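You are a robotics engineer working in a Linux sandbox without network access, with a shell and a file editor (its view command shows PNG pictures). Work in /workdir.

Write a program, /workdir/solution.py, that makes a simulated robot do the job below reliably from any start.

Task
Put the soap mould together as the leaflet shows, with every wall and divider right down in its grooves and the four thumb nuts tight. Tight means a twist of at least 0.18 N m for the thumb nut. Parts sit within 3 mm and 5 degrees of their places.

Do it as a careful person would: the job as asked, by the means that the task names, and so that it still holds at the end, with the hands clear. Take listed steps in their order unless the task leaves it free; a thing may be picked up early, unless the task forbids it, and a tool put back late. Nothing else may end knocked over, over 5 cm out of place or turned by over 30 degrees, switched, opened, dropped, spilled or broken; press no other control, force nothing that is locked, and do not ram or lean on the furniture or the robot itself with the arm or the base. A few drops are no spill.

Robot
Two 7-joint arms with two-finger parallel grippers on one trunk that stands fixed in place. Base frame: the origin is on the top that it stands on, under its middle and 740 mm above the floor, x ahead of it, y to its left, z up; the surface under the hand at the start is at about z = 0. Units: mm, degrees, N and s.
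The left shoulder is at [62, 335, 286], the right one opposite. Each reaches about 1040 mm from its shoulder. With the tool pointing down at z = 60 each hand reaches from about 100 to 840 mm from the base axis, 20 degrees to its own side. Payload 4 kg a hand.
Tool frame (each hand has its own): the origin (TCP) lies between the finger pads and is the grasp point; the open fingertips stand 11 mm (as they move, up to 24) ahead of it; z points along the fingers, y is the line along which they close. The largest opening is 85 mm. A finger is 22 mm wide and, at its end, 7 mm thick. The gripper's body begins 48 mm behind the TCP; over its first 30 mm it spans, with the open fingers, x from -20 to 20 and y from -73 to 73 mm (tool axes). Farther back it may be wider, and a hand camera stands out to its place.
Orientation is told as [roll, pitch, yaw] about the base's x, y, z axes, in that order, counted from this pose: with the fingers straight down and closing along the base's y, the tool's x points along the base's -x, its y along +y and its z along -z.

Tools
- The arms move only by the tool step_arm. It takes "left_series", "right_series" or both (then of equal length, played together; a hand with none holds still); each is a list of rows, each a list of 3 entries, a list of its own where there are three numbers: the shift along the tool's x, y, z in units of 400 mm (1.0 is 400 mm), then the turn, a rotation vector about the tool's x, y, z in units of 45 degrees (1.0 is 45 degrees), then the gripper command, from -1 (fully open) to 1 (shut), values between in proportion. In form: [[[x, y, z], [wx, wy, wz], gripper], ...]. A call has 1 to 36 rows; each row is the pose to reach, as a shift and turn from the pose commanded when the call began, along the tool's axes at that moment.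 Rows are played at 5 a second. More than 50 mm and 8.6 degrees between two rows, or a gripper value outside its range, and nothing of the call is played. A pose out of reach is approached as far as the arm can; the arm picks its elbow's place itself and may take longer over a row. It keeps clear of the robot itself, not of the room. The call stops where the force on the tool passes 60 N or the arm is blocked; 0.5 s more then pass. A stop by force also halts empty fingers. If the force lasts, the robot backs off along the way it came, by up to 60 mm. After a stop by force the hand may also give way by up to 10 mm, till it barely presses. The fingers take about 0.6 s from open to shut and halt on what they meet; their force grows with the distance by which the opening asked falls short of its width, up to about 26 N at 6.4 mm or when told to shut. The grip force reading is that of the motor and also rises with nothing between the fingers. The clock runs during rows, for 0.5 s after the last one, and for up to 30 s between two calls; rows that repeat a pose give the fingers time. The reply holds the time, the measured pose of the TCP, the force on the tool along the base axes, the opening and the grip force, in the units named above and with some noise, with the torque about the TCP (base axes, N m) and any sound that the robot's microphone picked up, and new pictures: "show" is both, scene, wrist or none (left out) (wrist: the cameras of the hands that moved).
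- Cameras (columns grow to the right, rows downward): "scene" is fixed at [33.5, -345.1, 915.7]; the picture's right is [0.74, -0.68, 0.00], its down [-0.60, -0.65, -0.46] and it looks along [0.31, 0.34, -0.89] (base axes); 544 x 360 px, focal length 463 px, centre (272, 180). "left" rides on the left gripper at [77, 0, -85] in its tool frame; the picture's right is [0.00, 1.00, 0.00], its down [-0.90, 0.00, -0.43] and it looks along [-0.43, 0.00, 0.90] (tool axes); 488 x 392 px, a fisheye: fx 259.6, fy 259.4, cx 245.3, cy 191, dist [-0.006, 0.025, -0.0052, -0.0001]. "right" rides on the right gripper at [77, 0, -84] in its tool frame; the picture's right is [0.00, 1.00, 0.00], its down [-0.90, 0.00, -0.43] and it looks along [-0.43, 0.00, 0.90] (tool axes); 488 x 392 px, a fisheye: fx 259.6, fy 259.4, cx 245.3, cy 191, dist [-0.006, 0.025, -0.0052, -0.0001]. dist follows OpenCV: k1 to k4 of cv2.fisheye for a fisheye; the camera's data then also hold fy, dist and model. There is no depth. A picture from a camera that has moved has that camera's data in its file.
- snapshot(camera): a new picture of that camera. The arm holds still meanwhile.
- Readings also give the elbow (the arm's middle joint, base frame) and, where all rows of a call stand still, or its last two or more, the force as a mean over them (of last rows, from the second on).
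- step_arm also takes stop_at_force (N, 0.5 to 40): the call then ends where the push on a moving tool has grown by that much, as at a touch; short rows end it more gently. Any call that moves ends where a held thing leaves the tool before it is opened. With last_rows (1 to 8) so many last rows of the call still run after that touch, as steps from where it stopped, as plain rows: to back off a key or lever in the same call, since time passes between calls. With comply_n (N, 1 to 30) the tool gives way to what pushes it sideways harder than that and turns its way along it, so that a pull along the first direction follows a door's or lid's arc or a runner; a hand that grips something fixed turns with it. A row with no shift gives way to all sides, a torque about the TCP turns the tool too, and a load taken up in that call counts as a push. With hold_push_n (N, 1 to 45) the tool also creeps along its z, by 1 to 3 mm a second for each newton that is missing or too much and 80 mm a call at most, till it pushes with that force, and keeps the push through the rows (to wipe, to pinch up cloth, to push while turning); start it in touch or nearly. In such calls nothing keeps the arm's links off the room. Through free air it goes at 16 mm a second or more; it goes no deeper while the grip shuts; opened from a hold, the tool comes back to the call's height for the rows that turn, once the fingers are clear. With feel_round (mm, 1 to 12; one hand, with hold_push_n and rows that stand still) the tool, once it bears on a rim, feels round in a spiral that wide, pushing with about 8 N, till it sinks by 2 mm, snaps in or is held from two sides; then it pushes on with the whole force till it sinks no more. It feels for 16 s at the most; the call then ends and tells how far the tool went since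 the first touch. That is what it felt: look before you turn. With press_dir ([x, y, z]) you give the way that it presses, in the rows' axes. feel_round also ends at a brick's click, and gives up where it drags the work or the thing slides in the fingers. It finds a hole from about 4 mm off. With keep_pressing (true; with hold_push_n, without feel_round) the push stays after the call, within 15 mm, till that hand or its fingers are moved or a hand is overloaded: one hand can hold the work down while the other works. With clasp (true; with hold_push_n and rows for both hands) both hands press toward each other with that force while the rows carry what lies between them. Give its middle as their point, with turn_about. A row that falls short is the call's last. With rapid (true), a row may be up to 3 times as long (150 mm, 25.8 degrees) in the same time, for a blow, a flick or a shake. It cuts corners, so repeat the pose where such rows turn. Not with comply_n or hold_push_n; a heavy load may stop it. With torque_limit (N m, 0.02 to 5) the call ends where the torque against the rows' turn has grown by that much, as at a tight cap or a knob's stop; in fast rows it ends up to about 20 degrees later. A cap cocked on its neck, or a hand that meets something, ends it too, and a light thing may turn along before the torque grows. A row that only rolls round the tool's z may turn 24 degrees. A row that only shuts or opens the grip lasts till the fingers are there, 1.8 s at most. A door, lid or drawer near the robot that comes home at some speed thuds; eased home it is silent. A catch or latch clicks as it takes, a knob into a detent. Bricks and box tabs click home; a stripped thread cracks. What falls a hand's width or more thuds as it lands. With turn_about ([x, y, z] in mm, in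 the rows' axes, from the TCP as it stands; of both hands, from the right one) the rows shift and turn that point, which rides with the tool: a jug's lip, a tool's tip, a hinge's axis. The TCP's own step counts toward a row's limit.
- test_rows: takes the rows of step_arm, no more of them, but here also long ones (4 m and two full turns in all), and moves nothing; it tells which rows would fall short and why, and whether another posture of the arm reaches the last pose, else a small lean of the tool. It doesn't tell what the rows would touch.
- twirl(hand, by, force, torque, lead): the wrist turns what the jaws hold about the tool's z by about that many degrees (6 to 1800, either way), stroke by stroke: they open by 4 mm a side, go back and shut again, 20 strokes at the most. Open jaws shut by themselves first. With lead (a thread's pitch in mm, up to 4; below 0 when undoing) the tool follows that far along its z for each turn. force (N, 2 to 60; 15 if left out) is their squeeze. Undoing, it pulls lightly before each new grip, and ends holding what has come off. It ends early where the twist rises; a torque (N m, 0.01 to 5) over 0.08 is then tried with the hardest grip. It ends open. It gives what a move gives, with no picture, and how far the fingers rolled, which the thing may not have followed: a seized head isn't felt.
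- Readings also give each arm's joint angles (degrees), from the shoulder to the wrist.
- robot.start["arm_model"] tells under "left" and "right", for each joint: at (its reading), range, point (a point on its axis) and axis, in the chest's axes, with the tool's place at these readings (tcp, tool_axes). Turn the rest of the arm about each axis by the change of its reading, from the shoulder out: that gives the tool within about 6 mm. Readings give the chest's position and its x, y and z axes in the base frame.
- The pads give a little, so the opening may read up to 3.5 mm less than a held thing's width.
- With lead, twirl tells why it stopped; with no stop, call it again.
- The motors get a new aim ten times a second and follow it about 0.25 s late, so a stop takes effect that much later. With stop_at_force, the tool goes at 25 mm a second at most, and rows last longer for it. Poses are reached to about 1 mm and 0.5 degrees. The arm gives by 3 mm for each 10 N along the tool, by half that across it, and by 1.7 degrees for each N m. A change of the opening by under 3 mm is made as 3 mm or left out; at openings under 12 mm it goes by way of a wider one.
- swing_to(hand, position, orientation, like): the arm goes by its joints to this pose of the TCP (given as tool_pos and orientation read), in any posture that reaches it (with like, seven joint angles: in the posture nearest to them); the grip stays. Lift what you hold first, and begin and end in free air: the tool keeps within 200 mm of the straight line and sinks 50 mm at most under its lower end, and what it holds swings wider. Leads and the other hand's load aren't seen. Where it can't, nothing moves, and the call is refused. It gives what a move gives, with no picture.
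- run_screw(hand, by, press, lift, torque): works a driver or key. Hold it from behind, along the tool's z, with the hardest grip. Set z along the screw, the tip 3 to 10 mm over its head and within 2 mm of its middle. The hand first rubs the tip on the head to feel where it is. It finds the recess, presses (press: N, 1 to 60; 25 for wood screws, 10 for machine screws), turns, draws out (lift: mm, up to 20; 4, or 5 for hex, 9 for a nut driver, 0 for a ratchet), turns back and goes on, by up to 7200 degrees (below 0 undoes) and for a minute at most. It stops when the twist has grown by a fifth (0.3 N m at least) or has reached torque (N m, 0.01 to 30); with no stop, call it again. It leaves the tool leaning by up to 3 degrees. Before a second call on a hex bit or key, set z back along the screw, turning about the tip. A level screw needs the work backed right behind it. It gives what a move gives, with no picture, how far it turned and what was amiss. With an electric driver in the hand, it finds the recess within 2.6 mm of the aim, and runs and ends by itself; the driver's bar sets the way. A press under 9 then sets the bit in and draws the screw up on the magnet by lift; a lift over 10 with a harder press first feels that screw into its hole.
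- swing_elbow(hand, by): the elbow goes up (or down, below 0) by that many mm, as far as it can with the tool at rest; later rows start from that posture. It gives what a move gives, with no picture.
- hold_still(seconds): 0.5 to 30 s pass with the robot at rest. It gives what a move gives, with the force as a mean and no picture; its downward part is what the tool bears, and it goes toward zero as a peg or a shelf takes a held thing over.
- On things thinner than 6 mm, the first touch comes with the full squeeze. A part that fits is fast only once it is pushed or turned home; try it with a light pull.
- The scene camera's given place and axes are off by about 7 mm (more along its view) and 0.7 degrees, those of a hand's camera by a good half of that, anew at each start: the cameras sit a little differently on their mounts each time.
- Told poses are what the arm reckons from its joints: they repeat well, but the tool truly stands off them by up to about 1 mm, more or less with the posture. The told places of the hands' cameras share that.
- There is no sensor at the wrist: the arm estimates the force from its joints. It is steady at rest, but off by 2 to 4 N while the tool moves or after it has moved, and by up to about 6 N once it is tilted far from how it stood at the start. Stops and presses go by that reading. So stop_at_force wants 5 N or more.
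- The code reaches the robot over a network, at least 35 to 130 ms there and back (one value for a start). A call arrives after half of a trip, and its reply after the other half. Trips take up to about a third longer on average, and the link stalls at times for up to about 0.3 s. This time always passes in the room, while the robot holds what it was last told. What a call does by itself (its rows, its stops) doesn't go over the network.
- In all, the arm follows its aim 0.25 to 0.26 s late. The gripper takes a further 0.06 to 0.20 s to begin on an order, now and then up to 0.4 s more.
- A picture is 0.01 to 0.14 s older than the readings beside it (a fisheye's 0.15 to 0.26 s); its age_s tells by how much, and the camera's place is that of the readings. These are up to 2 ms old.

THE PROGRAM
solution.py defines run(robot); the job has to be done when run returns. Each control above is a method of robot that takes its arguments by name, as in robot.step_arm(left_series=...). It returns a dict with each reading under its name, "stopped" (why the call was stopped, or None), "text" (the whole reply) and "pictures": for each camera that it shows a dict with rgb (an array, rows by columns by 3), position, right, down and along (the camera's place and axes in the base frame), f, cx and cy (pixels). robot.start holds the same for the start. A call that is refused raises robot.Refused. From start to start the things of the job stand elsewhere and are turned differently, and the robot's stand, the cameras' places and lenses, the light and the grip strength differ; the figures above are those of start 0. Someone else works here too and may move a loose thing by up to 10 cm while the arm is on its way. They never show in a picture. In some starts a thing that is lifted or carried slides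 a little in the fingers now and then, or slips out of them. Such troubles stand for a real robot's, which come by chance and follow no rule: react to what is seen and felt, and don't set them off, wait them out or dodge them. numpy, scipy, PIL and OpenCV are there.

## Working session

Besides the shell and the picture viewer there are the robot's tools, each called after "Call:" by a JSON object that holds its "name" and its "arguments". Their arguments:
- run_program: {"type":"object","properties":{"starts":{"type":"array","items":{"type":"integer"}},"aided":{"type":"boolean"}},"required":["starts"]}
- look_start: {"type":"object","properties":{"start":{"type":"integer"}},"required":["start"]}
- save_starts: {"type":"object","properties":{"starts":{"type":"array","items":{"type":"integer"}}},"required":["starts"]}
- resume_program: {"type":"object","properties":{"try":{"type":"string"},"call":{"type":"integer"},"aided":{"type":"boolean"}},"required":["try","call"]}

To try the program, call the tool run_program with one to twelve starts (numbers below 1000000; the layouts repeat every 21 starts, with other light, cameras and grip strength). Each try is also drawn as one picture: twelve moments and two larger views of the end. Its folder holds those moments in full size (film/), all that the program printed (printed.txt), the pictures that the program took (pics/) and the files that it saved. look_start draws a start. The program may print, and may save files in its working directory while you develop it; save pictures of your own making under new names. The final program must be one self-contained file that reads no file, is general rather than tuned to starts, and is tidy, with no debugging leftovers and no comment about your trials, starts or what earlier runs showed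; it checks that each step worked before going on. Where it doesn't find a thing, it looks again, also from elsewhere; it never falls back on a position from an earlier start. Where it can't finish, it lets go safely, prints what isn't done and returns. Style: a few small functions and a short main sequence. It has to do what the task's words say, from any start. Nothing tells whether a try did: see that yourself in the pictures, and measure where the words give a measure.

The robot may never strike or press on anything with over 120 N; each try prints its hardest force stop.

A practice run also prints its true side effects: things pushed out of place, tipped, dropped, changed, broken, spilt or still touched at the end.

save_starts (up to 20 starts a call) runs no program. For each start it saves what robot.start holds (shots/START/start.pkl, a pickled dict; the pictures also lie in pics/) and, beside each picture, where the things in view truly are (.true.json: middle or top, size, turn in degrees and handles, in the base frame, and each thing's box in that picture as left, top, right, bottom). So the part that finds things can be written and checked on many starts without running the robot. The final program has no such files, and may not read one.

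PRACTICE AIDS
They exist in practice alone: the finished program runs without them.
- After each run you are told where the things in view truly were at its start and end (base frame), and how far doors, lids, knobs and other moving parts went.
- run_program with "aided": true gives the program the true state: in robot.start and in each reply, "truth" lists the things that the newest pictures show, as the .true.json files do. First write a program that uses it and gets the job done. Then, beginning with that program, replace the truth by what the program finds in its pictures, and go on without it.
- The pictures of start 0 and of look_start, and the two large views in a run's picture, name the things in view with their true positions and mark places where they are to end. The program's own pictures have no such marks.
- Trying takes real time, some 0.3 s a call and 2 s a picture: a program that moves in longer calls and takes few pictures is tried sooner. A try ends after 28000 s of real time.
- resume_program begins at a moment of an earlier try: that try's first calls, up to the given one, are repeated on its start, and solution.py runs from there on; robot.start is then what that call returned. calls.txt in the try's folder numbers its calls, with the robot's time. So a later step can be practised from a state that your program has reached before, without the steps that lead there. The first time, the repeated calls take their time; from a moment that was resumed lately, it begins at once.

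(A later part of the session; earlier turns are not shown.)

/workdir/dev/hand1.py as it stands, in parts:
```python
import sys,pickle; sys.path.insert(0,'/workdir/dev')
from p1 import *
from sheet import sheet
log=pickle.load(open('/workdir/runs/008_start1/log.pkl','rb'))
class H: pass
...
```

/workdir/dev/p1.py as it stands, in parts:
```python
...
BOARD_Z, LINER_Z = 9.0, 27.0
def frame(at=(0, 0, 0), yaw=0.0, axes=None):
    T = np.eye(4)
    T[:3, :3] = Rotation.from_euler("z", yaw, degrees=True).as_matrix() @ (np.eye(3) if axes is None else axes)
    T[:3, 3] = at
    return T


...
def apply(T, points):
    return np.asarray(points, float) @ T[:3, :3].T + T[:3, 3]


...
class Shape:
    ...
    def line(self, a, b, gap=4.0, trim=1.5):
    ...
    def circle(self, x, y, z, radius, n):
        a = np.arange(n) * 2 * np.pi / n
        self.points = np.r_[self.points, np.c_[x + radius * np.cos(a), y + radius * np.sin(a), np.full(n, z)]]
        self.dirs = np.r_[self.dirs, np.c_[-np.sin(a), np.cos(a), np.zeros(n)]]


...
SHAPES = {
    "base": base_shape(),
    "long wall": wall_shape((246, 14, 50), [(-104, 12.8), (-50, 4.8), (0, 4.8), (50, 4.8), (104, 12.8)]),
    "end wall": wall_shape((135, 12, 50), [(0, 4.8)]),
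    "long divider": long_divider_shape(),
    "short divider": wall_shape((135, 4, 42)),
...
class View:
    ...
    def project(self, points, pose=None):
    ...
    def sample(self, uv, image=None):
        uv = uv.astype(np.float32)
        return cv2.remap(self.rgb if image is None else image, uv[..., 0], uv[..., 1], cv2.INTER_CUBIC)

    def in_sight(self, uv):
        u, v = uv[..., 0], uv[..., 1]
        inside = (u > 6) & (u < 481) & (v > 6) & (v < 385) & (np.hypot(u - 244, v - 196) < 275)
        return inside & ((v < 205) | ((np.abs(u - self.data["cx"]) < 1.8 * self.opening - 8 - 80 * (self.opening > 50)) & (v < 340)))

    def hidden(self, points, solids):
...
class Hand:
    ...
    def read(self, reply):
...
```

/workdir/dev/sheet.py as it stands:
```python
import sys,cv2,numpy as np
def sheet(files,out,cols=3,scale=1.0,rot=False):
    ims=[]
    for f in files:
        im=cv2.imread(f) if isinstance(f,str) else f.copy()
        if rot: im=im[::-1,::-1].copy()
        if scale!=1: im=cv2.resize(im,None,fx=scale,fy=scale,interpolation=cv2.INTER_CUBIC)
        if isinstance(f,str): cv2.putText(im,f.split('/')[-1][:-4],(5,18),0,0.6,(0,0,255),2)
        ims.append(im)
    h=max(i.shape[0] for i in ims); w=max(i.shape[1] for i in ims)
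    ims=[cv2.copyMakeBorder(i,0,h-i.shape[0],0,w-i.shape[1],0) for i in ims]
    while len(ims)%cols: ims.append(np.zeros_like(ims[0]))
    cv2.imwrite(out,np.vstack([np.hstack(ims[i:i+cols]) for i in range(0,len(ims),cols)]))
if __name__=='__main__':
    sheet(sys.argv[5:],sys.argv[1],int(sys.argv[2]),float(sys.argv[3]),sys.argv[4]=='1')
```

Call:
{"name": "run_program", "arguments": {"starts": [16,2,15,1,3], "aided": true}}

```text
start 16: the program ran to its end; ended at 249 s after 87 calls; force stops 0; side effects: none; picture: runs/009_start16/film.png
truly, at the start (base frame, mm): mould base middle [410.0, 140.0, 53.0], turned -90.0 degrees; long wall middle [380.0, 370.0, 34.0], turned 0.0 degrees; end wall middle [302.0, -150.0, 34.0], turned 180.0 degrees; clamp bar middle [360.0, -258.0, 25.0], turned -90.0 degrees; long wall middle [380.0, 316.0, 34.0], turned 0.0 degrees; end wall middle [458.0, -150.0, 34.0], turned 0.0 degrees; clamp bar middle [360.0, -312.0, 25.0], turned -90.0 degrees; long divider middle [380.0, 425.0, 30.0], turned 0.0 degrees; short divider middle [306.0, -205.0, 30.0], turned 0.0 degrees; short divider middle [454.0, -205.0, 30.0], turned 0.0 degrees; short divider middle [350.0, 480.0, 30.0], turned 0.0 degrees; thumb nut middle [255.0, 245.0, 17.0], turned -90.0 degrees; thumb nut middle [255.0, 180.0, 17.0], turned -90.0 degrees; thumb nut middle [248.0, 99.0, 17.0], turned 56.0 degrees; thumb nut middle [255.0, 50.0, 17.0], turned -90.0 degrees; mould leaflet middle [647.0, 100.0, 133.0], turned -90.0 degrees
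truly, at the end (base frame, mm): mould base middle [410.0, 140.0, 53.0], turned -90.0 degrees; long wall middle [380.0, 370.0, 34.0], turned 0.0 degrees; end wall middle [302.0, -150.0, 34.0], turned 180.0 degrees; clamp bar middle [360.0, -258.0, 25.0], turned -90.0 degrees; long wall middle [380.0, 316.0, 34.0], turned 0.0 degrees; end wall middle [458.0, -150.0, 34.0], turned 0.0 degrees; clamp bar middle [360.0, -312.0, 25.0], turned -90.0 degrees; long divider middle [380.0, 425.0, 30.0], turned 0.0 degrees; short divider middle [306.0, -205.0, 30.0], turned 0.0 degrees; short divider middle [454.0, -205.0, 30.0], turned 0.0 degrees; short divider middle [350.0, 480.0, 30.0], turned 0.0 degrees; thumb nut middle [255.0, 245.0, 17.0], turned -90.0 degrees; thumb nut middle [255.0, 180.0, 17.0], turned -90.0 degrees; thumb nut middle [504.0, 244.0, 96.0], turned 67.0 degrees; thumb nut middle [316.0, 36.0, 92.0], turned -178.0 degrees; mould leaflet middle [647.0, 100.0, 133.0], turned -90.0 degrees
-89.61] z=108.90 f=[ 0.3 -1.   0.4] m=[0.09, -0.06, -0.2] w=41.9 ff=0.0 real 168
[([316.0, 36.0, 92.0], -178.0, 0)] [([410.0, 140.0, 53.0], -90.0)]
nut [248.04  98.83  17.    56.  ] 1.0
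None
z=34.60 f=[ 0.3 -0.1 -0.3] m=[0.05, -0.11, -0.01] w=27.2 ff=25.0
[409.45 139.66  27.    -0.14] 0.8527236580848694 [  0.23   0.17  17.6  158.88 -84.3   -0.42] [([505.0, 244.0, 117.0], 56.0, 0), ([316.0, 36.0, 92.0], -178.0, 0)]
down False rel [-0.51 -0.29  8.3  -0.   -0.1  -0.24] z=114.30 f=[0.7 1.2 2.8] m=[0.1, 0.2, -0.04] w=27.2 ff=24.9
[([504.0, 244.0, 97.0], 56.0, 0), ([316.0, 36.0, 92.0], -178.0, 0)]
360 1.0 ['t: 245.6', 'fingers rolled: 360.0', 'strokes: 3'] [ -0.21   0.11   9.5   -0.    -0.47 179.46] z=113.10 f=[-0.6 -0.3  0.5] m=[0.09, -0.12, -0.05] w=41.2 ff=0.1 real 60
[([504.0, 244.0, 96.0], 68.0, 0), ([316.0, 36.0, 92.0], -178.0, 0)] [([410.0, 140.0, 53.0], -90.0)]
real 714.1958420276642

start 2: the program ran to its end; ended at 189 s after 86 calls; force stops 0; side effects: none; picture: runs/009_start2/film.png
truly, at the start (base frame, mm): mould base middle [410.0, 140.0, 53.0], turned -90.0 degrees; long wall middle [383.0, 357.0, 34.0], turned -177.0 degrees; end wall middle [302.0, -150.0, 34.0], turned 180.0 degrees; clamp bar middle [360.0, -258.0, 25.0], turned -90.0 degrees; long wall middle [380.0, 316.0, 34.0], turned 0.0 degrees; end wall middle [458.0, -150.0, 34.0], turned 0.0 degrees; clamp bar middle [360.0, -312.0, 25.0], turned -90.0 degrees; long divider middle [380.0, 425.0, 30.0], turned 0.0 degrees; short divider middle [306.0, -205.0, 30.0], turned 0.0 degrees; short divider middle [454.0, -205.0, 30.0], turned 0.0 degrees; short divider middle [350.0, 480.0, 30.0], turned 0.0 degrees; thumb nut middle [255.0, 245.0, 17.0], turned -90.0 degrees; thumb nut middle [255.0, 180.0, 17.0], turned -90.0 degrees; thumb nut middle [255.0, 115.0, 17.0], turned -90.0 degrees; thumb nut middle [255.0, 50.0, 17.0], turned -90.0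 degrees; mould leaflet middle [651.0, 76.0, 133.0], turned -90.0 degrees
truly, at the end (base frame, mm): mould base middle [409.0, 140.0, 53.0], turned -90.0 degrees; long wall middle [383.0, 357.0, 34.0], turned -177.0 degrees; end wall middle [302.0, -150.0, 34.0], turned 180.0 degrees; clamp bar middle [360.0, -258.0, 25.0], turned -90.0 degrees; long wall middle [380.0, 316.0, 34.0], turned 0.0 degrees; end wall middle [458.0, -150.0, 34.0], turned 0.0 degrees; clamp bar middle [360.0, -312.0, 25.0], turned -90.0 degrees; long divider middle [380.0, 425.0, 30.0], turned 0.0 degrees; short divider middle [306.0, -205.0, 30.0], turned 0.0 degrees; short divider middle [454.0, -205.0, 30.0], turned 0.0 degrees; short divider middle [350.0, 480.0, 30.0], turned 0.0 degrees; thumb nut middle [255.0, 245.0, 17.0], turned -90.0 degrees; thumb nut middle [255.0, 180.0, 17.0], turned -90.0 degrees; thumb nut middle [502.0, 244.0, 96.0], turned -90.0 degrees; thumb nut middle [316.0, 35.0, 94.0], turned -89.0 degrees; mould leaflet middle [651.0, 76.0, 133.0], turned -90.0 degrees
7  17.7  127.23 127.23   0.33] [([504.0, 244.0, 117.0], -90.0, 0), ([316.0, 35.0, 94.0], -89.0, 0)]
down True rel [-0.12 -0.12  0.1  -0.   -0.    0.09] z=122.60 f=[-0.8  0.6 -0.1] m=[-0.12, -0.03, 0.04] w=28.1 ff=22.8
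[([503.0, 245.0, 105.0], -90.0, 0), ([316.0, 35.0, 94.0], -89.0, 0)]
['t: 162.3', 'the left tool went since the first touch: [-0.3, -0.5, -8.6]', 'stopped in row 3 (left hand): it sank and bears again, or is held from two sides; the commanded pose is now the measured one'] [-0.05  0.47  8.8  -0.2   0.4   0.1 ] z=113.90 f=[1.8 0.7 0.1] m=[-0.16, 0.1, -0.03] w=28.1 ff=22.9
360 2.0 ['t: 184.7', 'fingers rolled: 360.0', 'strokes: 3'] [   0.65    0.37    9.7    -1.1    -0.47 -179.8 ] z=113.00 f=[-0.5  0.3 -4. ] m=[-0.26, -0.09, -0.09] w=42.0 ff=0.1 real 95
[([502.0, 244.0, 96.0], -90.0, 0), ([316.0, 35.0, 94.0], -89.0, 0)] [([409.0, 140.0, 53.0], -90.0)]
real 498.0913064479828

start 15: the program crashed; ended at 128 s after 61 calls; force stops 0; side effects: none; picture: runs/009_start15/film.png
truly, at the start (base frame, mm): mould base middle [410.0, 140.0, 53.0], turned -90.0 degrees; long wall middle [380.0, 370.0, 34.0], turned 0.0 degrees; end wall middle [302.0, -150.0, 34.0], turned 180.0 degrees; clamp bar middle [360.0, -258.0, 25.0], turned -90.0 degrees; long wall middle [380.0, 316.0, 34.0], turned 0.0 degrees; end wall middle [458.0, -150.0, 34.0], turned 0.0 degrees; clamp bar middle [360.0, -312.0, 25.0], turned -90.0 degrees; long divider middle [380.0, 425.0, 30.0], turned 0.0 degrees; short divider middle [306.0, -205.0, 30.0], turned 0.0 degrees; short divider middle [454.0, -205.0, 30.0], turned 0.0 degrees; short divider middle [350.0, 480.0, 30.0], turned 0.0 degrees; thumb nut middle [255.0, 245.0, 17.0], turned -90.0 degrees; thumb nut middle [255.0, 180.0, 17.0], turned -90.0 degrees; thumb nut middle [266.0, 113.0, 17.0], turned -70.0 degrees; thumb nut middle [255.0, 50.0, 17.0], turned -90.0 degrees; mould board middle [380.0, 95.0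, 11.0], turned -90.0 degrees
truly, at the end (base frame, mm): mould base middle [410.0, 140.0, 53.0], turned -90.0 degrees; long wall middle [380.0, 370.0, 34.0], turned 0.0 degrees; end wall middle [302.0, -150.0, 34.0], turned 180.0 degrees; clamp bar middle [360.0, -258.0, 25.0], turned -90.0 degrees; long wall middle [380.0, 316.0, 34.0], turned 0.0 degrees; end wall middle [458.0, -150.0, 34.0], turned 0.0 degrees; clamp bar middle [360.0, -312.0, 25.0], turned -90.0 degrees; long divider middle [380.0, 425.0, 30.0], turned 0.0 degrees; short divider middle [306.0, -205.0, 30.0], turned 0.0 degrees; short divider middle [454.0, -205.0, 30.0], turned 0.0 degrees; short divider middle [350.0, 480.0, 30.0], turned 0.0 degrees; thumb nut middle [255.0, 245.0, 17.0], turned -90.0 degrees; thumb nut middle [255.0, 180.0, 17.0], turned -90.0 degrees; thumb nut middle [266.0, 113.0, 17.0], turned -70.0 degrees; thumb nut middle [315.0, 36.0, 95.0], turned -88.0 degrees; mould board middle [380.0, 95.0, 11.0], turned -90.0 degrees
                                                                                                                                                                                                                                                                                                                                                                                                                                                                                                                                                                                                                                                                                                                                                                                                                                                                                                                                                                                                                                                                                                                                                                                                                                                                                    
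Traceback (most recent call last):
  File "solution.py", line 373, in run
    try: expH(robot) if n==1 else expT(robot) if n==3 else expN(robot,n)
                                                           ~~~~^^^^^^^^^
  File "solution.py", line 333, in expN
    h.move(shifted(G,(0,0,30))); look(h,'hover nut'); print(h.move(G,8,stop_at_force=10)); h.settle(G); h.open_to(0); print(state(h))
                                                                                           ~~~~~~~~^^^
  File "solution.py", line 254, in settle
    self.play([d, d])
    ~~~~~~~~~^^^^^^^^
  File "solution.py", line 239, in play
    return self.read(self.robot.step_arm(**{self.side + "_series": rows}, **options))
                     ~~~~~~~~~~~~~~~~~~~^^^^^^^^^^^^^^^^^^^^^^^^^^^^^^^^^^^^^^^^^^^^
Refused: row 1 steps farther than a row can; nothing moved

start 1: the program ran to its end; ended at 26 s after 23 calls; force stops 0; side effects: none; picture: runs/009_start1/film.png
truly, at the start (base frame, mm): mould base middle [410.0, 140.0, 53.0], turned -90.0 degrees; long wall middle [380.0, 370.0, 34.0], turned 0.0 degrees; end wall middle [302.0, -150.0, 34.0], turned -180.0 degrees; clamp bar middle [360.0, -258.0, 25.0], turned -90.0 degrees; long wall middle [380.0, 316.0, 34.0], turned 0.0 degrees; end wall middle [458.0, -150.0, 34.0], turned 0.0 degrees; clamp bar middle [360.0, -312.0, 25.0], turned -90.0 degrees; long divider middle [380.0, 425.0, 30.0], turned 0.0 degrees; short divider middle [306.0, -205.0, 30.0], turned 0.0 degrees; short divider middle [454.0, -205.0, 30.0], turned 0.0 degrees; short divider middle [350.0, 480.0, 30.0], turned 0.0 degrees; thumb nut middle [255.0, 245.0, 17.0], turned -90.0 degrees; thumb nut middle [265.0, 188.0, 17.0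], turned 88.0 degrees; thumb nut middle [255.0, 115.0, 17.0], turned -90.0 degrees; thumb nut middle [255.0, 50.0, 17.0], turned -90.0 degrees; mould leaflet middle [643.0, 125.0, 133.0], turned -90.0 degrees
truly, at the end (base frame, mm): mould base middle [410.0, 140.0, 53.0], turned -90.0 degrees; long wall middle [380.0, 370.0, 34.0], turned 0.0 degrees; end wall middle [302.0, -150.0, 34.0], turned -180.0 degrees; clamp bar middle [360.0, -258.0, 25.0], turned -90.0 degrees; long wall middle [380.0, 316.0, 34.0], turned 0.0 degrees; end wall middle [458.0, -150.0, 34.0], turned 0.0 degrees; clamp bar middle [360.0, -312.0, 25.0], turned -90.0 degrees; long divider middle [380.0, 425.0, 30.0], turned 0.0 degrees; short divider middle [306.0, -205.0, 30.0], turned 0.0 degrees; short divider middle [454.0, -205.0, 30.0], turned 0.0 degrees; short divider middle [350.0, 480.0, 30.0], turned 0.0 degrees; thumb nut middle [255.0, 245.0, 17.0], turned -90.0 degrees; thumb nut middle [265.0, 188.0, 17.0], turned 88.0 degrees; thumb nut middle [255.0, 115.0, 17.0], turned -90.0 degrees; thumb nut middle [255.0, 50.0, 17.0], turned -90.0 degrees; mould board middle [380.0, 95.0, 11.0], turned -90.0 degrees
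None None
None
85 every row is in reach
65 every row is in reach
55 every row is in reach
45 every row is in reach
35 every row is in reach
25 every row is in reach
None [-0.3  -0.07  0.66 -0.4  -0.21  0.21]
None
real 72.48077154159546

start 3: the program ran to its end; ended at 37 s after 86 calls; force stops 0; side effects: none; picture: runs/009_start3/film.png
truly, at the start (base frame, mm): mould base middle [310.0, 140.0, 53.0], turned -90.0 degrees; long wall middle [280.0, 370.0, 34.0], turned 0.0 degrees; end wall middle [202.0, -150.0, 34.0], turned 180.0 degrees; clamp bar middle [260.0, -258.0, 25.0], turned -90.0 degrees; long wall middle [280.0, 316.0, 34.0], turned 0.0 degrees; end wall middle [358.0, -150.0, 34.0], turned 0.0 degrees; clamp bar middle [260.0, -312.0, 25.0], turned -90.0 degrees; long divider middle [280.0, 425.0, 30.0], turned 0.0 degrees; short divider middle [206.0, -205.0, 30.0], turned 0.0 degrees; short divider middle [354.0, -205.0, 30.0], turned 0.0 degrees; short divider middle [250.0, 480.0, 30.0], turned 0.0 degrees; thumb nut middle [121.0, 259.0, 12.0], turned 93.0 degrees; thumb nut middle [142.0, 208.0, 17.0], turned -108.0 degrees; thumb nut middle [121.0, 117.0, 12.0], turned 85.0 degrees; thumb nut middle [132.0, 57.0, 17.0], turned 22.0 degrees; mould leaflet middle [548.0, 163.0, 133.0], turned -90.0 degrees
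truly, at the end (base frame, mm): mould base middle [310.0, 140.0, 53.0], turned -90.0 degrees; long wall middle [280.0, 370.0, 34.0], turned 0.0 degrees; end wall middle [202.0, -150.0, 34.0], turned 180.0 degrees; clamp bar middle [260.0, -258.0, 25.0], turned -90.0 degrees; long wall middle [280.0, 316.0, 34.0], turned 0.0 degrees; end wall middle [358.0, -150.0, 34.0], turned 0.0 degrees; clamp bar middle [260.0, -312.0, 25.0], turned -90.0 degrees; long divider middle [280.0, 425.0, 30.0], turned 0.0 degrees; short divider middle [206.0, -205.0, 30.0], turned 0.0 degrees; short divider middle [354.0, -205.0, 30.0], turned 0.0 degrees; short divider middle [250.0, 480.0, 30.0], turned 0.0 degrees; thumb nut middle [121.0, 259.0, 12.0], turned 93.0 degrees; thumb nut middle [142.0, 208.0, 17.0], turned -108.0 degrees; thumb nut middle [121.0, 117.0, 12.0], turned 85.0 degrees; thumb nut middle [132.0, 57.0, 17.0], turned 22.0 degrees; mould board middle [280.0, 95.0, 11.0], turned -90.0 degrees
]
(121, 0) -180 ['ok', 'ok']
(121, 0) -225 ['ok', 'ok']
(121, 0) -135 ['ok', 'ok']
(121, 0) -90 ['ok', 'ok']
(100, 200) -180 ['ok', 'ok']
(100, 200) -225 ['ok', 'ok']
(100, 200) -135 ['ok', 'ok']
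(100, 200) -90 [': row 2 (row 2: the arm would meet the other arm; short by 17.0 mm and 5.0 degrees; no clear posture reaches t', ": row 2 (row 2: the arm would meet the robot's body; short by 10.0 mm and 3.0 degrees; no clear posture reache"]
(80, 150) -180 ['ok', 'ok']
(80, 150) -225 ['ok', 'ok']
(80, 150) -135 ['ok', 'ok']
(80, 150) -90 ['ok', 'ok']
(216, 244) -180 ['ok', 'ok']
(216, 244) -225 ['ok', 'ok']
(216, 244) -135 ['ok', 'ok']
(216, 244) -90 ['ok', 'ok']
None [150.5  99.8 129.3] [63.5, 31.8, -21.5, 102.2, 15.3, 49.0, -92.2]
None [149.7 199.8 129.5] [69.2, 42.4, -19.7, 81.0, 15.3, 59.7, -92.0]
None [131.1 237.1 130.3] [77.4, 45.0, -10.2, 73.2, 8.2, 62.6, -121.8]
real 99.9418933391571
```

```bash
cd /workdir; for s in 16 2 15; do echo == $s; cut -c1-330 runs/009_start$s/printed.txt | grep -v '^ *$' | head -28; done; head -14 runs/009_start3/printed.txt | cut -c1-260; tail -5 runs/009_start15/calls.txt
```

```text
== 16
left [ 0.32  5.41 -4.21 -0.32  0.28 -0.47] [409.64 139.92  27.    -0.05] 0.9947209653092006
nut [254.78  49.88  17.   -90.  ] 1.0
None
z=34.80 f=[-0.1  0.3  0.5] m=[0.07, -0.09, -0.08] w=28.1 ff=24.5
[409.85 140.05  27.    -0.01] 0.9934076070785522 [ -0.12  -0.15  17.8  127.45 127.01  -0.11] [([315.0, 36.0, 117.0], -90.0, 0)]
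down True rel [-0.35  0.2   8.2   0.1   0.4  -0.01] z=114.60 f=[0.1 0.2 0.8] m=[0.02, -0.05, -0.09] w=28.1 ff=25.2
[([316.0, 36.0, 97.0], -90.0, 0)]
360 1.0 ['t: 62.4', 'fingers rolled: 360.0', 'strokes: 3'] [ -0.45  -0.     9.5    0.94  -0.16 179.99] z=113.30 f=[-0.9 -0.2  1. ] m=[0.08, -0.16, 0.0] w=41.9 ff=0.1 real 85
[([316.0, 36.0, 96.0], -90.0, 0)] [([410.0, 140.0, 53.0], -90.0)]
720 1.0 ['t: 122.6', 'fingers rolled: 720.0', 'strokes: 6'] [  -0.35   -0.1    11.1    -1.25   -0.   -179.61] z=111.70 f=[-0.7 -0.4 -1.3] m=[0.09, -0.15, -0.06] w=41.9 ff=0.0 real 139
[([316.0, 36.0, 94.0], -90.0, 0)] [([410.0, 140.0, 53.0], -90.0)]
1800 1.0 ['t: 184.2', 'fingers rolled: 810.0', 'strokes: 6'] [ -0.35   0.31  13.9   -0.39  -0.55 -89.61] z=108.90 f=[ 0.3 -1.   0.4] m=[0.09, -0.06, -0.2] w=41.9 ff=0.0 real 168
[([316.0, 36.0, 92.0], -178.0, 0)] [([410.0, 140.0, 53.0], -90.0)]
nut [248.04  98.83  17.    56.  ] 1.0
None
z=34.60 f=[ 0.3 -0.1 -0.3] m=[0.05, -0.11, -0.01] w=27.2 ff=25.0
[409.45 139.66  27.    -0.14] 0.8527236580848694 [  0.23   0.17  17.6  158.88 -84.3   -0.42] [([505.0, 244.0, 117.0], 56.0, 0), ([316.0, 36.0, 92.0], -178.0, 0)]
down False rel [-0.51 -0.29  8.3  -0.   -0.1  -0.24] z=114.30 f=[0.7 1.2 2.8] m=[0.1, 0.2, -0.04] w=27.2 ff=24.9
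[([504.0, 244.0, 97.0], 56.0, 0), ([316.0, 36.0, 92.0], -178.0, 0)]
360 1.0 ['t: 245.6', 'fingers rolled: 360.0', 'strokes: 3'] [ -0.21   0.11   9.5   -0.    -0.47 179.46] z=113.10 f=[-0.6 -0.3  0.5] m=[0.09, -0.12, -0.05] w=41.2 ff=0.1 real 60
[([504.0, 244.0, 96.0], 68.0, 0), ([316.0, 36.0, 92.0], -178.0, 0)] [([410.0, 140.0, 53.0], -90.0)]
real 714.1958420276642
== 2
left [-2.53 -1.92  0.11  0.3   0.53 -0.17] [410.04 139.72  27.    -0.04] 0.9961744452945677
nut [255.38  49.68  17.   -90.  ] 1.0
None
z=35.40 f=[-0.1  2.  -1.8] m=[-0.5, 0.05, 0.02] w=28.1 ff=22.6
[410.43 139.84  27.    -0.05] 0.9946788549423218 [  0.11  -0.51  18.4  127.23 127.23  -0.33] [([315.0, 34.0, 118.0], -90.0, 1)]
down True rel [ 0.14 -0.16  0.5   0.3  -0.2   0.05] z=122.90 f=[-1.2  0.5 -3.2] m=[-0.21, -0.13, -0.09] w=28.1 ff=22.7
[([318.0, 35.0, 105.0], -90.0, 1)]
['t: 42.8', 'the left tool went since the first touch: [-2.0, 0.0, -8.9]', 'stopped in row 3 (left hand): it sank and bears again, or is held from two sides; the commanded pose is now the measured one'] [-1.94 -0.03  9.6  -0.    0.2   0.05] z=113.80 f=[-0.5  0.  -0.7] m=[-0.08, -0.11, -0.06] w=28.1 ff=23.0
360 2.0 ['t: 64.8', 'fingers rolled: 360.0', 'strokes: 3'] [ -1.94  -0.02  10.5    0.63   0.31 179.95] z=112.90 f=[-0.4 -0.7 -2.5] m=[-0.04, -0.14, 0.03] w=42.0 ff=0.0 real 72
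[([316.0, 35.0, 96.0], -89.0, 0)] [([410.0, 139.0, 53.0], -90.0)]
720 2.0 ['t: 124.3', 'fingers rolled: 720.0', 'strokes: 6'] [  -2.04   -0.22   12.4    -1.09   -1.1  -179.34] z=111.00 f=[-1.6 -0.7 -1.8] m=[-0.05, -0.3, 0.04] w=42.0 ff=0.0 real 113
[([316.0, 35.0, 94.0], -89.0, 0)] [([409.0, 139.0, 53.0], -90.0)]
nut [255.33 114.59  17.   -90.  ] 0.9583333134651184
None
z=34.70 f=[ 0.3  1.3 -2.4] m=[-0.37, 0.07, -0.05] w=28.1 ff=22.6
[408.72 139.02  27.     0.09] 0.8275696039199829 [  0.47   0.67  17.7  127.23 127.23   0.33] [([504.0, 244.0, 117.0], -90.0, 0), ([316.0, 35.0, 94.0], -89.0, 0)]
down True rel [-0.12 -0.12  0.1  -0.   -0.    0.09] z=122.60 f=[-0.8  0.6 -0.1] m=[-0.12, -0.03, 0.04] w=28.1 ff=22.8
[([503.0, 245.0, 105.0], -90.0, 0), ([316.0, 35.0, 94.0], -89.0, 0)]
['t: 162.3', 'the left tool went since the first touch: [-0.3, -0.5, -8.6]', 'stopped in row 3 (left hand): it sank and bears again, or is held from two sides; the commanded pose is now the measured one'] [-0.05  0.47  8.8  -0.2   0.4   0.1 ] z=113.90 f=[1.8 0.7 0.1] m=[-0.16, 0.1, -0.03] w=28.1 ff=22.9
360 2.0 ['t: 184.7', 'fingers rolled: 360.0', 'strokes: 3'] [   0.65    0.37    9.7    -1.1    -0.47 -179.8 ] z=113.00 f=[-0.5  0.3 -4. ] m=[-0.26, -0.09, -0.09] w=42.0 ff=0.1 real 95
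[([502.0, 244.0, 96.0], -90.0, 0), ([316.0, 35.0, 94.0], -89.0, 0)] [([409.0, 140.0, 53.0], -90.0)]
real 498.0913064479828
== 15
left [-0.11 -2.81  8.29 -0.37 -0.37  0.16] [409.26 140.05  27.     0.02] 0.9929797191887676
nut [254.89  50.45  17.   -90.  ] 1.0
None
z=34.40 f=[ 0.4 -0.7  0.3] m=[0.06, 0.06, -0.28] w=28.0 ff=41.1
[409.46 140.7   27.     0.05] 0.995050847530365 [ -0.01  -0.22  17.4  127.34 127.12  -0.11] [([316.0, 35.0, 118.0], -90.0, 1)]
down False rel [-0.47 -0.02  8.5   0.    0.1  -0.05] z=113.90 f=[-0.4  0.6  2.4] m=[-0.06, 0.02, -0.3] w=28.0 ff=40.1
[([316.0, 36.0, 97.0], -90.0, 0)]
['t: 48.3', 'the left tool went since the first touch: [-0.2, 0.0, -0.5]', 'stopped in row 3 (left hand): it sank and bears again, or is held from two sides; the commanded pose is now the measured one'] [-0.67 -0.01  9.   -0.3   0.5  -0.35] z=113.40 f=[ 1.   0.1 -0.1] m=[-0.11, 0.08, -0.33] w=28.0 ff=40.5
-360 -1.0 ['t: 61.3', 'fingers rolled: -20.0', 'strokes: 2', 'stopped: the twist at the wrist rose to the torque asked for'] [ -0.87   0.19   8.9   -0.06   0.59 -25.25] z=113.50 f=[0.7 0.  0.4] m=[-0.17, 0.05, -0.27] w=41.7 ff=0.0 real 62
[([316.0, 36.0, 97.0], -88.0, 0)] [([410.0, 140.0, 53.0], -90.0)]
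720 1.5 ['t: 112.8', 'fingers rolled: 720.0', 'strokes: 5'] [ -1.07  -0.11  10.6    0.74   0.4  155.45] z=111.80 f=[-0.8 -0.8  0.1] m=[0.02, -0.11, -0.17] w=38.9 ff=0.1 real 117
[([315.0, 36.0, 95.0], -88.0, 0)] [([410.0, 140.0, 53.0], -90.0)]
nut [266.57 113.92  17.   -70.  ] 1.0
None
real 370.6339621543884
Traceback (most recent call last):
  File "solution.py", line 373, in run
    try: expH(robot) if n==1 else expT(robot) if n==3 else expN(robot,n)
                                                           ~~~~^^^^^^^^^
  File "solution.py", line 333, in expN
    h.move(shifted(G,(0,0,30))); look(h,'hover nut'); print(h.move(G,8,stop_at_force=10)); h.settle(G); h.open_to(0); print(state(h))
                                                                                           ~~~~~~~~^^^
  File "solution.py", line 254, in settle
    self.play([d, d])
(121, 259) -180 [": row 1 (row 1: the arm would meet the robot's body; short by 16.0 mm and 0.0 degrees; no clear posture reache", ': row 1 (row 1: the arm would meet the other arm; short by 20.0 mm and 0.0 degrees; no clear posture reaches t']
(121, 259) -225 [': row 1 (row 1: the arm would meet the other arm; short by 23.0 mm and 3.0 degrees; no clear posture reaches t', ': row 1 (row 1: the arm would meet the other arm; short by 20.0 mm and 2.0 degrees; no clear posture reaches t']
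(121, 259) -135 [": row 1 (row 1: the arm would meet the robot's body; short by 37.0 mm and 5.0 degrees; no clear posture reache", ": row 1 (row 1: the arm would meet the robot's body; short by 40.0 mm and 5.0 degrees; no clear posture reache"]
(121, 259) -90 [': row 2 (row 2: the arm would meet the other arm; short by 43.0 mm and 11.0 degrees; no clear posture reaches ', ": row 2 (row 2: the arm would meet the robot's body; short by 41.0 mm and 10.0 degrees; no clear posture reach"]
(142, 208) -180 ['ok', 'ok']
(142, 208) -225 ['ok', 'ok']
(142, 208) -135 ['ok', 'ok']
(142, 208) -90 ['ok', 'ok']
(121, 117) -180 ['ok', 'ok']
(121, 117) -225 ['ok', 'ok']
(121, 117) -135 ['ok', 'ok']
(121, 117) -90 ['ok', 'ok']
(132, 57) -180 ['ok', 'ok']
(132, 57) -225 ['ok', 'ok']
56 125.1 s snapshot
57 126.5 s step_arm
58 127.3 s step_arm
59 127.4 s snapshot
60 128.3 s step_arm
```

```bash
cd /workdir; grep -v '^\.$' runs/008_start1/printed.txt | cut -c1-150 | head -64; python3 -c "
import pickle
print(pickle.load(open('shots/0/start.pkl','rb'))['text'][:1500])"
```

```text
arrive [ 0.43  0.14 -0.4   0.2   0.2  -0.1 ]
  corr [ 0.43  0.04  0.9   0.1  -0.   -0.1 ]
  corr [-0.67 -0.16 -0.3  -0.4  -0.2  -0.  ]
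  corr [ 0.43  0.04  0.    0.1  -0.    0.  ]
  corr [ 0.43  0.04 -0.2   0.1  -0.    0.  ]
  corr [ 0.43  0.04 -0.1   0.1  -0.    0.  ]
  null [ 0.43  0.04 -0.1   0.1  -0.    0.  ]
  hold [ 0.43  0.04 -0.1   0.1  -0.    0.  ]
  desc [-0.57 -0.06 -0.1   0.1  -0.    0.  ]
  desc [-0.57  0.54  0.6   0.1   0.1  -0.  ]
  desc [ 0.33 -0.36  0.2  -0.4  -0.1  -0.  ]
  desc [ 0.03  0.64 -0.4   0.1  -0.    0.  ]
  desc [0.43 0.04 0.3  0.   0.   0.  ]
arrive [ 0.46 -0.71  0.3  -0.    0.2   0.5 ]
  corr [-0.04  0.39  0.1  -0.1   0.2   0.  ]
  corr [-0.14  0.39  0.1   0.1  -0.3   0.  ]
  corr [-0.04 -0.61 -0.2  -0.1   0.2   0.  ]
  corr [-0.04 -0.61 -0.2  -0.1   0.2   0.  ]
  corr [-0.34  0.19 -0.2   0.1  -0.3   0.  ]
  null [-0.34  0.09 -0.2   0.1  -0.3   0.  ]
  hold [-0.34  0.09 -0.2   0.1  -0.3   0.  ]
  desc [ 0.06  0.19  0.1   0.1  -0.3   0.  ]
  desc [ 0.16  0.09  0.3  -0.1   0.2   0.  ]
  desc [-0.04  0.19 -0.2  -0.1   0.2   0.  ]
  desc [ 0.06  0.39 -0.3   0.1  -0.3   0.  ]
  desc [-0.04 -0.31  0.5  -0.1   0.2   0.  ]
arrive [-0.46  0.45  0.1   0.2  -0.1  -0.1 ]
  desc [ 0.34  0.55 -0.6   0.2  -0.2  -0.1 ]
  desc [ 0.24 -0.25 -0.3   0.    0.3  -0.1 ]
  desc [ 0.44 -0.35  0.4  -0.    0.3   0.4 ]
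  desc [-0.76  0.75 -0.3  -0.3  -0.3  -0.1 ]
  desc [ 0.34  0.15  0.4   0.2  -0.2  -0.1 ]
arrive [ 0.37 -0.5  -0.4  -0.1   0.3  -0.1 ]
  desc [ 0.27  0.    0.5   0.1  -0.2   0.4 ]
  desc [-0.03 -0.3  -0.5   0.1  -0.2  -0.1 ]
  desc [-0.33  0.9   0.1  -0.1   0.2  -0.1 ]
  desc [ 0.27 -0.8   0.5  -0.1   0.2  -0.1 ]
  desc [-0.13  0.    0.2  -0.   -0.3  -0.1 ]
steps 0 [0.1 0.1 0.1 1.1 1.  1.  1.  0.4 0.5 0.5]
steps 1 [ 0.   0.1  0.9  0.6  1.6  1.5  0.6  0.6  0.6 -0.4]
arrive [ 0.49  0.39  0.9   0.1   0.1  -0.1 ]
  corr [-0.31 -0.11 -0.5   0.2   0.1  -0.  ]
  corr [ 0.69  0.19 -0.1   0.2   0.1  -0.  ]
  corr [-0.51 -0.21 -0.6  -0.4   0.   -0.  ]
  corr [ 0.79 -0.11  0.4   0.1   0.2  -0.1 ]
  corr [-0.81  0.89  1.1   0.   -0.4   0.3 ]
  null [-1.11  0.29  0.3  -0.1  -0.3   0.2 ]
  hold [-1.11  0.29  0.3  -0.1  -0.3   0.2 ]
  desc [-0.01 -0.21  0.2  -0.1  -0.3   0.2 ]
  desc [ 0.19  0.59 -0.4   0.2   0.4  -0.3 ]
  desc [-0.11 -0.21  0.4  -0.1  -0.3   0.3 ]
  desc [ 0.39  0.09 -0.5   0.2   0.4  -0.2 ]
  desc [-0.11 -0.21  0.8  -0.1  -0.2   0.2 ]
arrive [ 0.48  0.65 -0.2  -0.2  -0.    0.1 ]
  corr [ 0.48 -0.55  0.4   0.3   0.1  -0.4 ]
  corr [-0.72  0.35  0.2  -0.2  -0.1   0.1 ]
  corr [ 0.28 -0.25  0.1  -0.2  -0.1   0.1 ]
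  corr [-0.02  0.15 -0.1   0.3   0.1   0.1 ]
  corr [-0.02  0.15 -0.2   0.3   0.1   0.1 ]
  null [-0.02  0.15 -0.1   0.3   0.1   0.1 ]
  hold [-0.02  0.15 -0.1   0.3   0.1   0.1 ]
  desc [ 0.38 -0.05 -0.7  -0.2  -0.1  -0.4 ]
  desc [-0.12 -0.25  0.8  -0.2  -0.1   0.1 ]
  desc [-0.62 -0.65 -0.8   0.2   0.2   0.1 ]
t: 0.0
left_tool_pos: [453.3, 79.2, 322.4]
left_orientation: [0.0, -0.1, 0.0]
left_ft_force: [0.0, 0.0, 0.0]
left_moment: [0.0, 0.0, 0.0]
left_width: 85.0
left_finger_force: 0.1
left_joint angles: [19.3, 23.1, -20.4, 76.1, 7.9, 82.1, 140.8]
left_elbow: [215.9, 281.0, 674.0]
right_tool_pos: [402.3, -222.7, 280.0]
right_orientation: [0.0, 0.0, 0.0]
right_ft_force: [0.0, 0.0, 0.0]
right_moment: [0.0, 0.0, 0.0]
right_width: 85.0
right_finger_force: 0.0
right_joint angles: [-35.0, 21.8, -70.6, 100.5, 21.5, 73.0, 139.2]
right_elbow: [177.9, -424.1, 678.9]
chest position: [-0.2, -0.0, 285.8]
chest axes: [[1.0, -0.0004, 0.0], [0.0004, 1.0, 0.0], [0.0, 0.0, 1.0]]
```

```bash
cd /workdir; cat > dev/col1.py <<'E'
import sys,pickle,json,glob; sys.path.insert(0,'/workdir/dev')
from p1 import *
np.set_printoptions(suppress=True,linewidth=200,precision=2)
class H: pass
def mk(l):
    h=H(); h.pose=l['tool']; h.opening=l['opening']; h.mount=l['mount']; return View(l['pic'],h)
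def truth_pose(t):
    yaw=t['yaw']+(90 if t['name'] in('clamp bar','mould base') else 0)
    if t['name']=='mould base': return frame([*t['centre'][:2],LINER_Z],(yaw+90)%180-90)
    return frame(t['centre'],yaw)
import matplotlib; matplotlib.use('Agg'); import matplotlib.pyplot as plt
fig,ax=plt.subplots(1,2,figsize=(15,7))
cols={'long wall':'y','end wall':'r','long divider':'g','short divider':'m','clamp bar':'k','thumb nut':'orange','liner':'c','rim':'brown','board':'b','table':'gray'}
rng=np.random.default_rng(0)
for d in sorted(glob.glob('runs/00[89]_start*')):
    log=[l for l in pickle.load(open(d+'/log.pkl','rb')) if l.get('truth') and l['tag'].split()[0] in('cal','pre')]
    for side in('left','right'):
        ls=[l for l in log if l['side']==side]
        if not ls: continue
        mount=ls[-1]['mount']; refs=[]
        for l in ls:
            l['mount']=mount; v=mk(l); a=np.log(v.rgb+4); m=(a[...,2]-a[...,0]>0.05)&(v.rgb[...,1]>40); m[205:]=0
            ref=np.median(a[m],0); refs.append(np.exp(ref)-4)
            sol=[(SHAPES[t['name']],truth_pose(t)) for t in l['truth'] if t['name'] in SHAPES]
            for t in l['truth']:
                T=truth_pose(t); items=[]
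                if t['name'] in SHAPES and t['tilt']==0:
                    s=SHAPES[t['name']].size/2
                    if t['name']=='thumb nut': items=[(t['name'],'.',np.array([[8,0,8],[-8,0,8],[0,8,8.]]))]
                    else: items=[(t['name'],'.',np.c_[rng.uniform(-.8,.8,2)*s[0],np.zeros(2),np.full(2,s[2])]),(t['name'],'+',np.c_[rng.uniform(-.8,.8,2)*s[0],[s[1],-s[1]],np.full(2,s[2]*.4)])]
                if t['name']=='mould base':
                    items=[('liner','.',np.array([[20,20,0.]])),('rim','.',np.array([[95,20,0.],[-95,-20,0]])),('table','.',np.array([[-230,20,-27.]])),('board','.',np.array([[0,-190,-18.]]))]
                for n,mk_,p in items:
                    P=apply(T,p); uv=v.project(P); ok=v.in_sight(uv)&~v.hidden(P,sol)
                    if ok.any():
                        c=v.sample(uv[ok][None],a)[0]-ref
                        ax[0].plot(c[:,0]-c[:,1],c[:,1]-c[:,2],mk_,color=cols[n],ms=3); ax[1].plot(c[:,1]-c[:,2],c[:,1],mk_,color=cols[n],ms=3)
        print(d,side,np.mean(refs,0),np.std(refs,0))
for a in ax: a.grid()
ax[0].set_xlabel('r-g'); ax[0].set_ylabel('g-b'); ax[1].set_xlabel('g-b'); ax[1].set_ylabel('g')
plt.tight_layout(); plt.savefig('v/t.png',dpi=90)
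E
python3 dev/col1.py
```

```text
Traceback (most recent call last):
  File "/workdir/dev/col1.py", line 11, in <module>
    import matplotlib; matplotlib.use('Agg'); import matplotlib.pyplot as plt
    ^^^^^^^^^^^^^^^^^
ModuleNotFoundError: No module named 'matplotlib'
```

View /workdir/v/t.png

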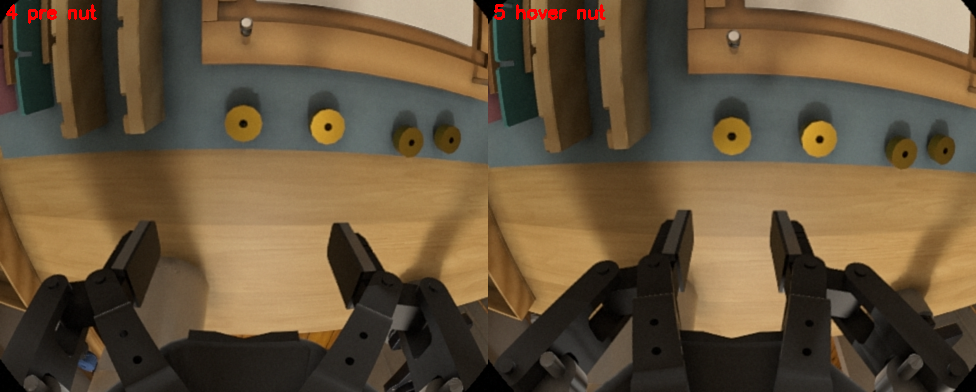

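```bash
cd /workdir; python3 - <<'E'
s=open('dev/col1.py').read()
s=s.replace("import matplotlib; matplotlib.use('Agg'); import matplotlib.pyplot as plt\nfig,ax=plt.subplots(1,2,figsize=(15,7))","""class Ax:
    def __init__(s,x0,x1,y0,y1):
        s.r=(x0,x1,y0,y1); s.im=np.full((640,700,3),255,np.uint8)
        for g in np.arange(-3,3,.2).round(1):
            x,y=s.p(g,g); cv2.line(s.im,(x,0),(x,640),(220,)*3); cv2.line(s.im,(0,y),(700,y),(220,)*3); cv2.putText(s.im,str(g),(x-10,635),0,.35,(0,0,0)); cv2.putText(s.im,str(g),(0,y),0,.35,(0,0,0))
    def p(s,x,y): return int((x-s.r[0])/(s.r[1]-s.r[0])*700),int(640-(y-s.r[2])/(s.r[3]-s.r[2])*640)
    def plot(s,X,Y,m,color,ms):
        for x,y in zip(X,Y): cv2.circle(s.im,s.p(x,y),2,color,-1) if m=='.' else cv2.drawMarker(s.im,s.p(x,y),color,0,5)
ax=[Ax(-.8,1.3,-.4,2.2),Ax(-.4,2.2,-1.8,1.2)]""")
s=s.replace("{'long wall':'y','end wall':'r','long divider':'g','short divider':'m','clamp bar':'k','thumb nut':'orange','liner':'c','rim':'brown','board':'b','table':'gray'}","{'long wall':(0,200,200),'end wall':(0,0,255),'long divider':(0,160,0),'short divider':(255,0,255),'clamp bar':(0,0,0),'thumb nut':(0,140,255),'liner':(255,200,0),'rim':(120,0,120),'board':(255,0,0),'table':(150,150,150)}")
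s=s[:s.index("for a in ax: a.grid()")]+"""for i,(k,c) in enumerate(cols.items()): cv2.putText(ax[0].im,k,(40,20+18*i),0,.5,c,2)
cv2.imwrite('v/t.png',np.hstack([a.im for a in ax]))
"""
open('dev/col1.py','w').write(s)
E
python3 dev/col1.py
```

```text
Traceback (most recent call last):
  File "/workdir/dev/col1.py", line 33, in <module>
    T=truth_pose(t); items=[]
  File "/workdir/dev/col1.py", line 8, in truth_pose
    yaw=t['yaw']+(90 if t['name'] in('clamp bar','mould base') else 0)
        ~^^^^^^^
KeyError: 'yaw'
```

View /workdir/v/t.png

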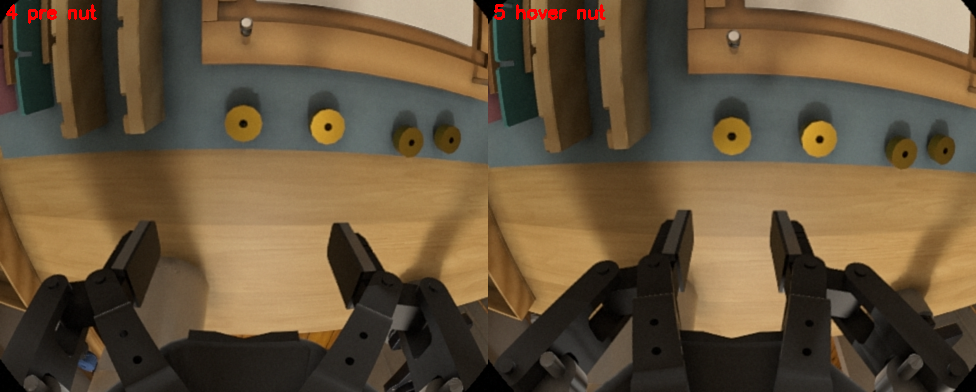

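```bash
cd /workdir; sed -i "s/yaw=t\['yaw'\]+/yaw=t.get('yaw',0)+/" dev/col1.py; python3 dev/col1.py && echo DONE
```

```text
runs/008_start12 left [ 88.91 101.91 111.36] [14.91 17.82 19.99]
runs/008_start12 right [113.33 132.22 139.44] [6.91 8.12 8.35]
runs/008_start16 left [82.6 91.2 88.6] [6.77 6.62 7.  ]
runs/008_start17 left [ 90.73 107.09 114.82] [15.64 19.28 21.23]
runs/008_start17 right [105.33 114.56 116.56] [ 9.92 11.01 10.65]
runs/008_start2 left [ 91.55 105.45 112.27] [16.71 19.85 21.73]
runs/008_start2 right [ 97.89 112.89 119.56] [6.77 7.81 8.26]
runs/008_start34 left [ 78.91  94.45 107.82] [12.84 16.09 18.73]
runs/008_start34 right [ 85.89 101.56 111.44] [7.28 8.13 8.83]
runs/008_start36 left [75.27 87.   91.  ] [13.11 15.44 16.7 ]
runs/008_start36 right [ 89.67 107.   114.44] [5.62 6.93 7.35]
runs/008_start55 left [ 95.91 121.55 137.27] [15.95 20.82 24.1 ]
runs/008_start55 right [101.89 120.56 133.44] [ 8.65 10.85 11.51]
runs/008_start6 left [ 99.55 113.   109.64] [13.39 14.93 14.77]
runs/008_start6 right [102.67 118.56 124.44] [10.62 12.33 12.97]
runs/008_start7 left [ 92.27 105.05 108.45] [14.82 17.13 18.57]
runs/008_start7 right [79.56 90.78 96.56] [12.46 14.55 15.24]
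runs/009_start15 left [100.67 111.   110.17] [6.29 6.06 6.34]
runs/009_start16 left [81.83 90.5  87.67] [6.18 6.05 6.37]
runs/009_start2 left [106.17 122.   130.17] [13.61 14.08 14.87]
DONE
```

View /workdir/v/t.png

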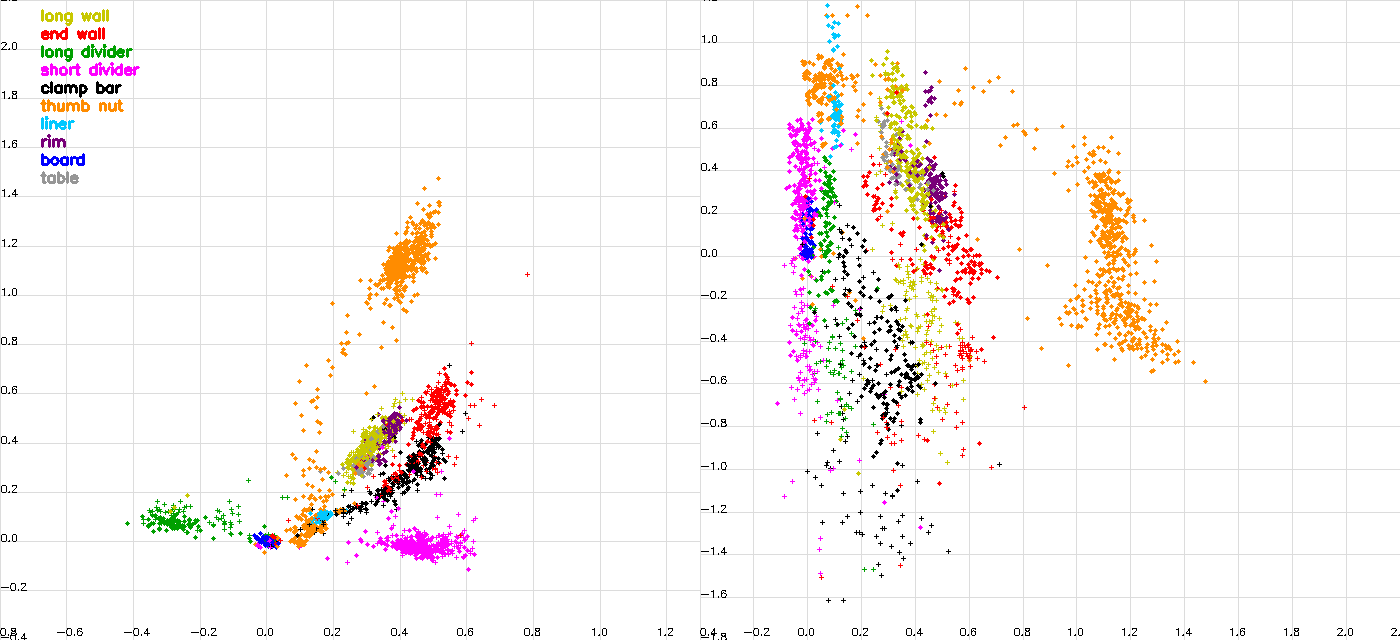

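```bash
cd /workdir; python3 - <<'E'
import sys,pickle,cv2,numpy as np; sys.path.insert(0,'dev')
from sheet import sheet
log=pickle.load(open('runs/007_start13/log.pkl','rb'))
ims=[];seen={}
for i,l in enumerate(log):
    if l['tag'].startswith('over'): seen.setdefault(l['tag'],[]).append(i)
print(seen)
for k,i in seen.items():
    j=i[3] if k=='over short divider' else i[1]
    ims.append(cv2.resize(log[j]['pic']['rgb'][:345,175:315,::-1],None,fx=1.9,fy=1.9,interpolation=cv2.INTER_CUBIC))
l=[l for l in pickle.load(open('runs/009_start16/log.pkl','rb')) if l['tag']=='over rod'][0]
ims.append(cv2.resize(l['pic']['rgb'][:345,175:315,::-1],None,fx=1.9,fy=1.9,interpolation=cv2.INTER_CUBIC))
sheet(ims,'v/t.png',6,1)
E
```

```text
{'over long wall': [11, 12, 17, 18], 'over end wall': [24, 25, 30, 31], 'over long divider': [36, 37], 'over short divider': [42, 43, 48, 49, 55, 56], 'over clamp bar': [62, 63, 69, 70]}
```

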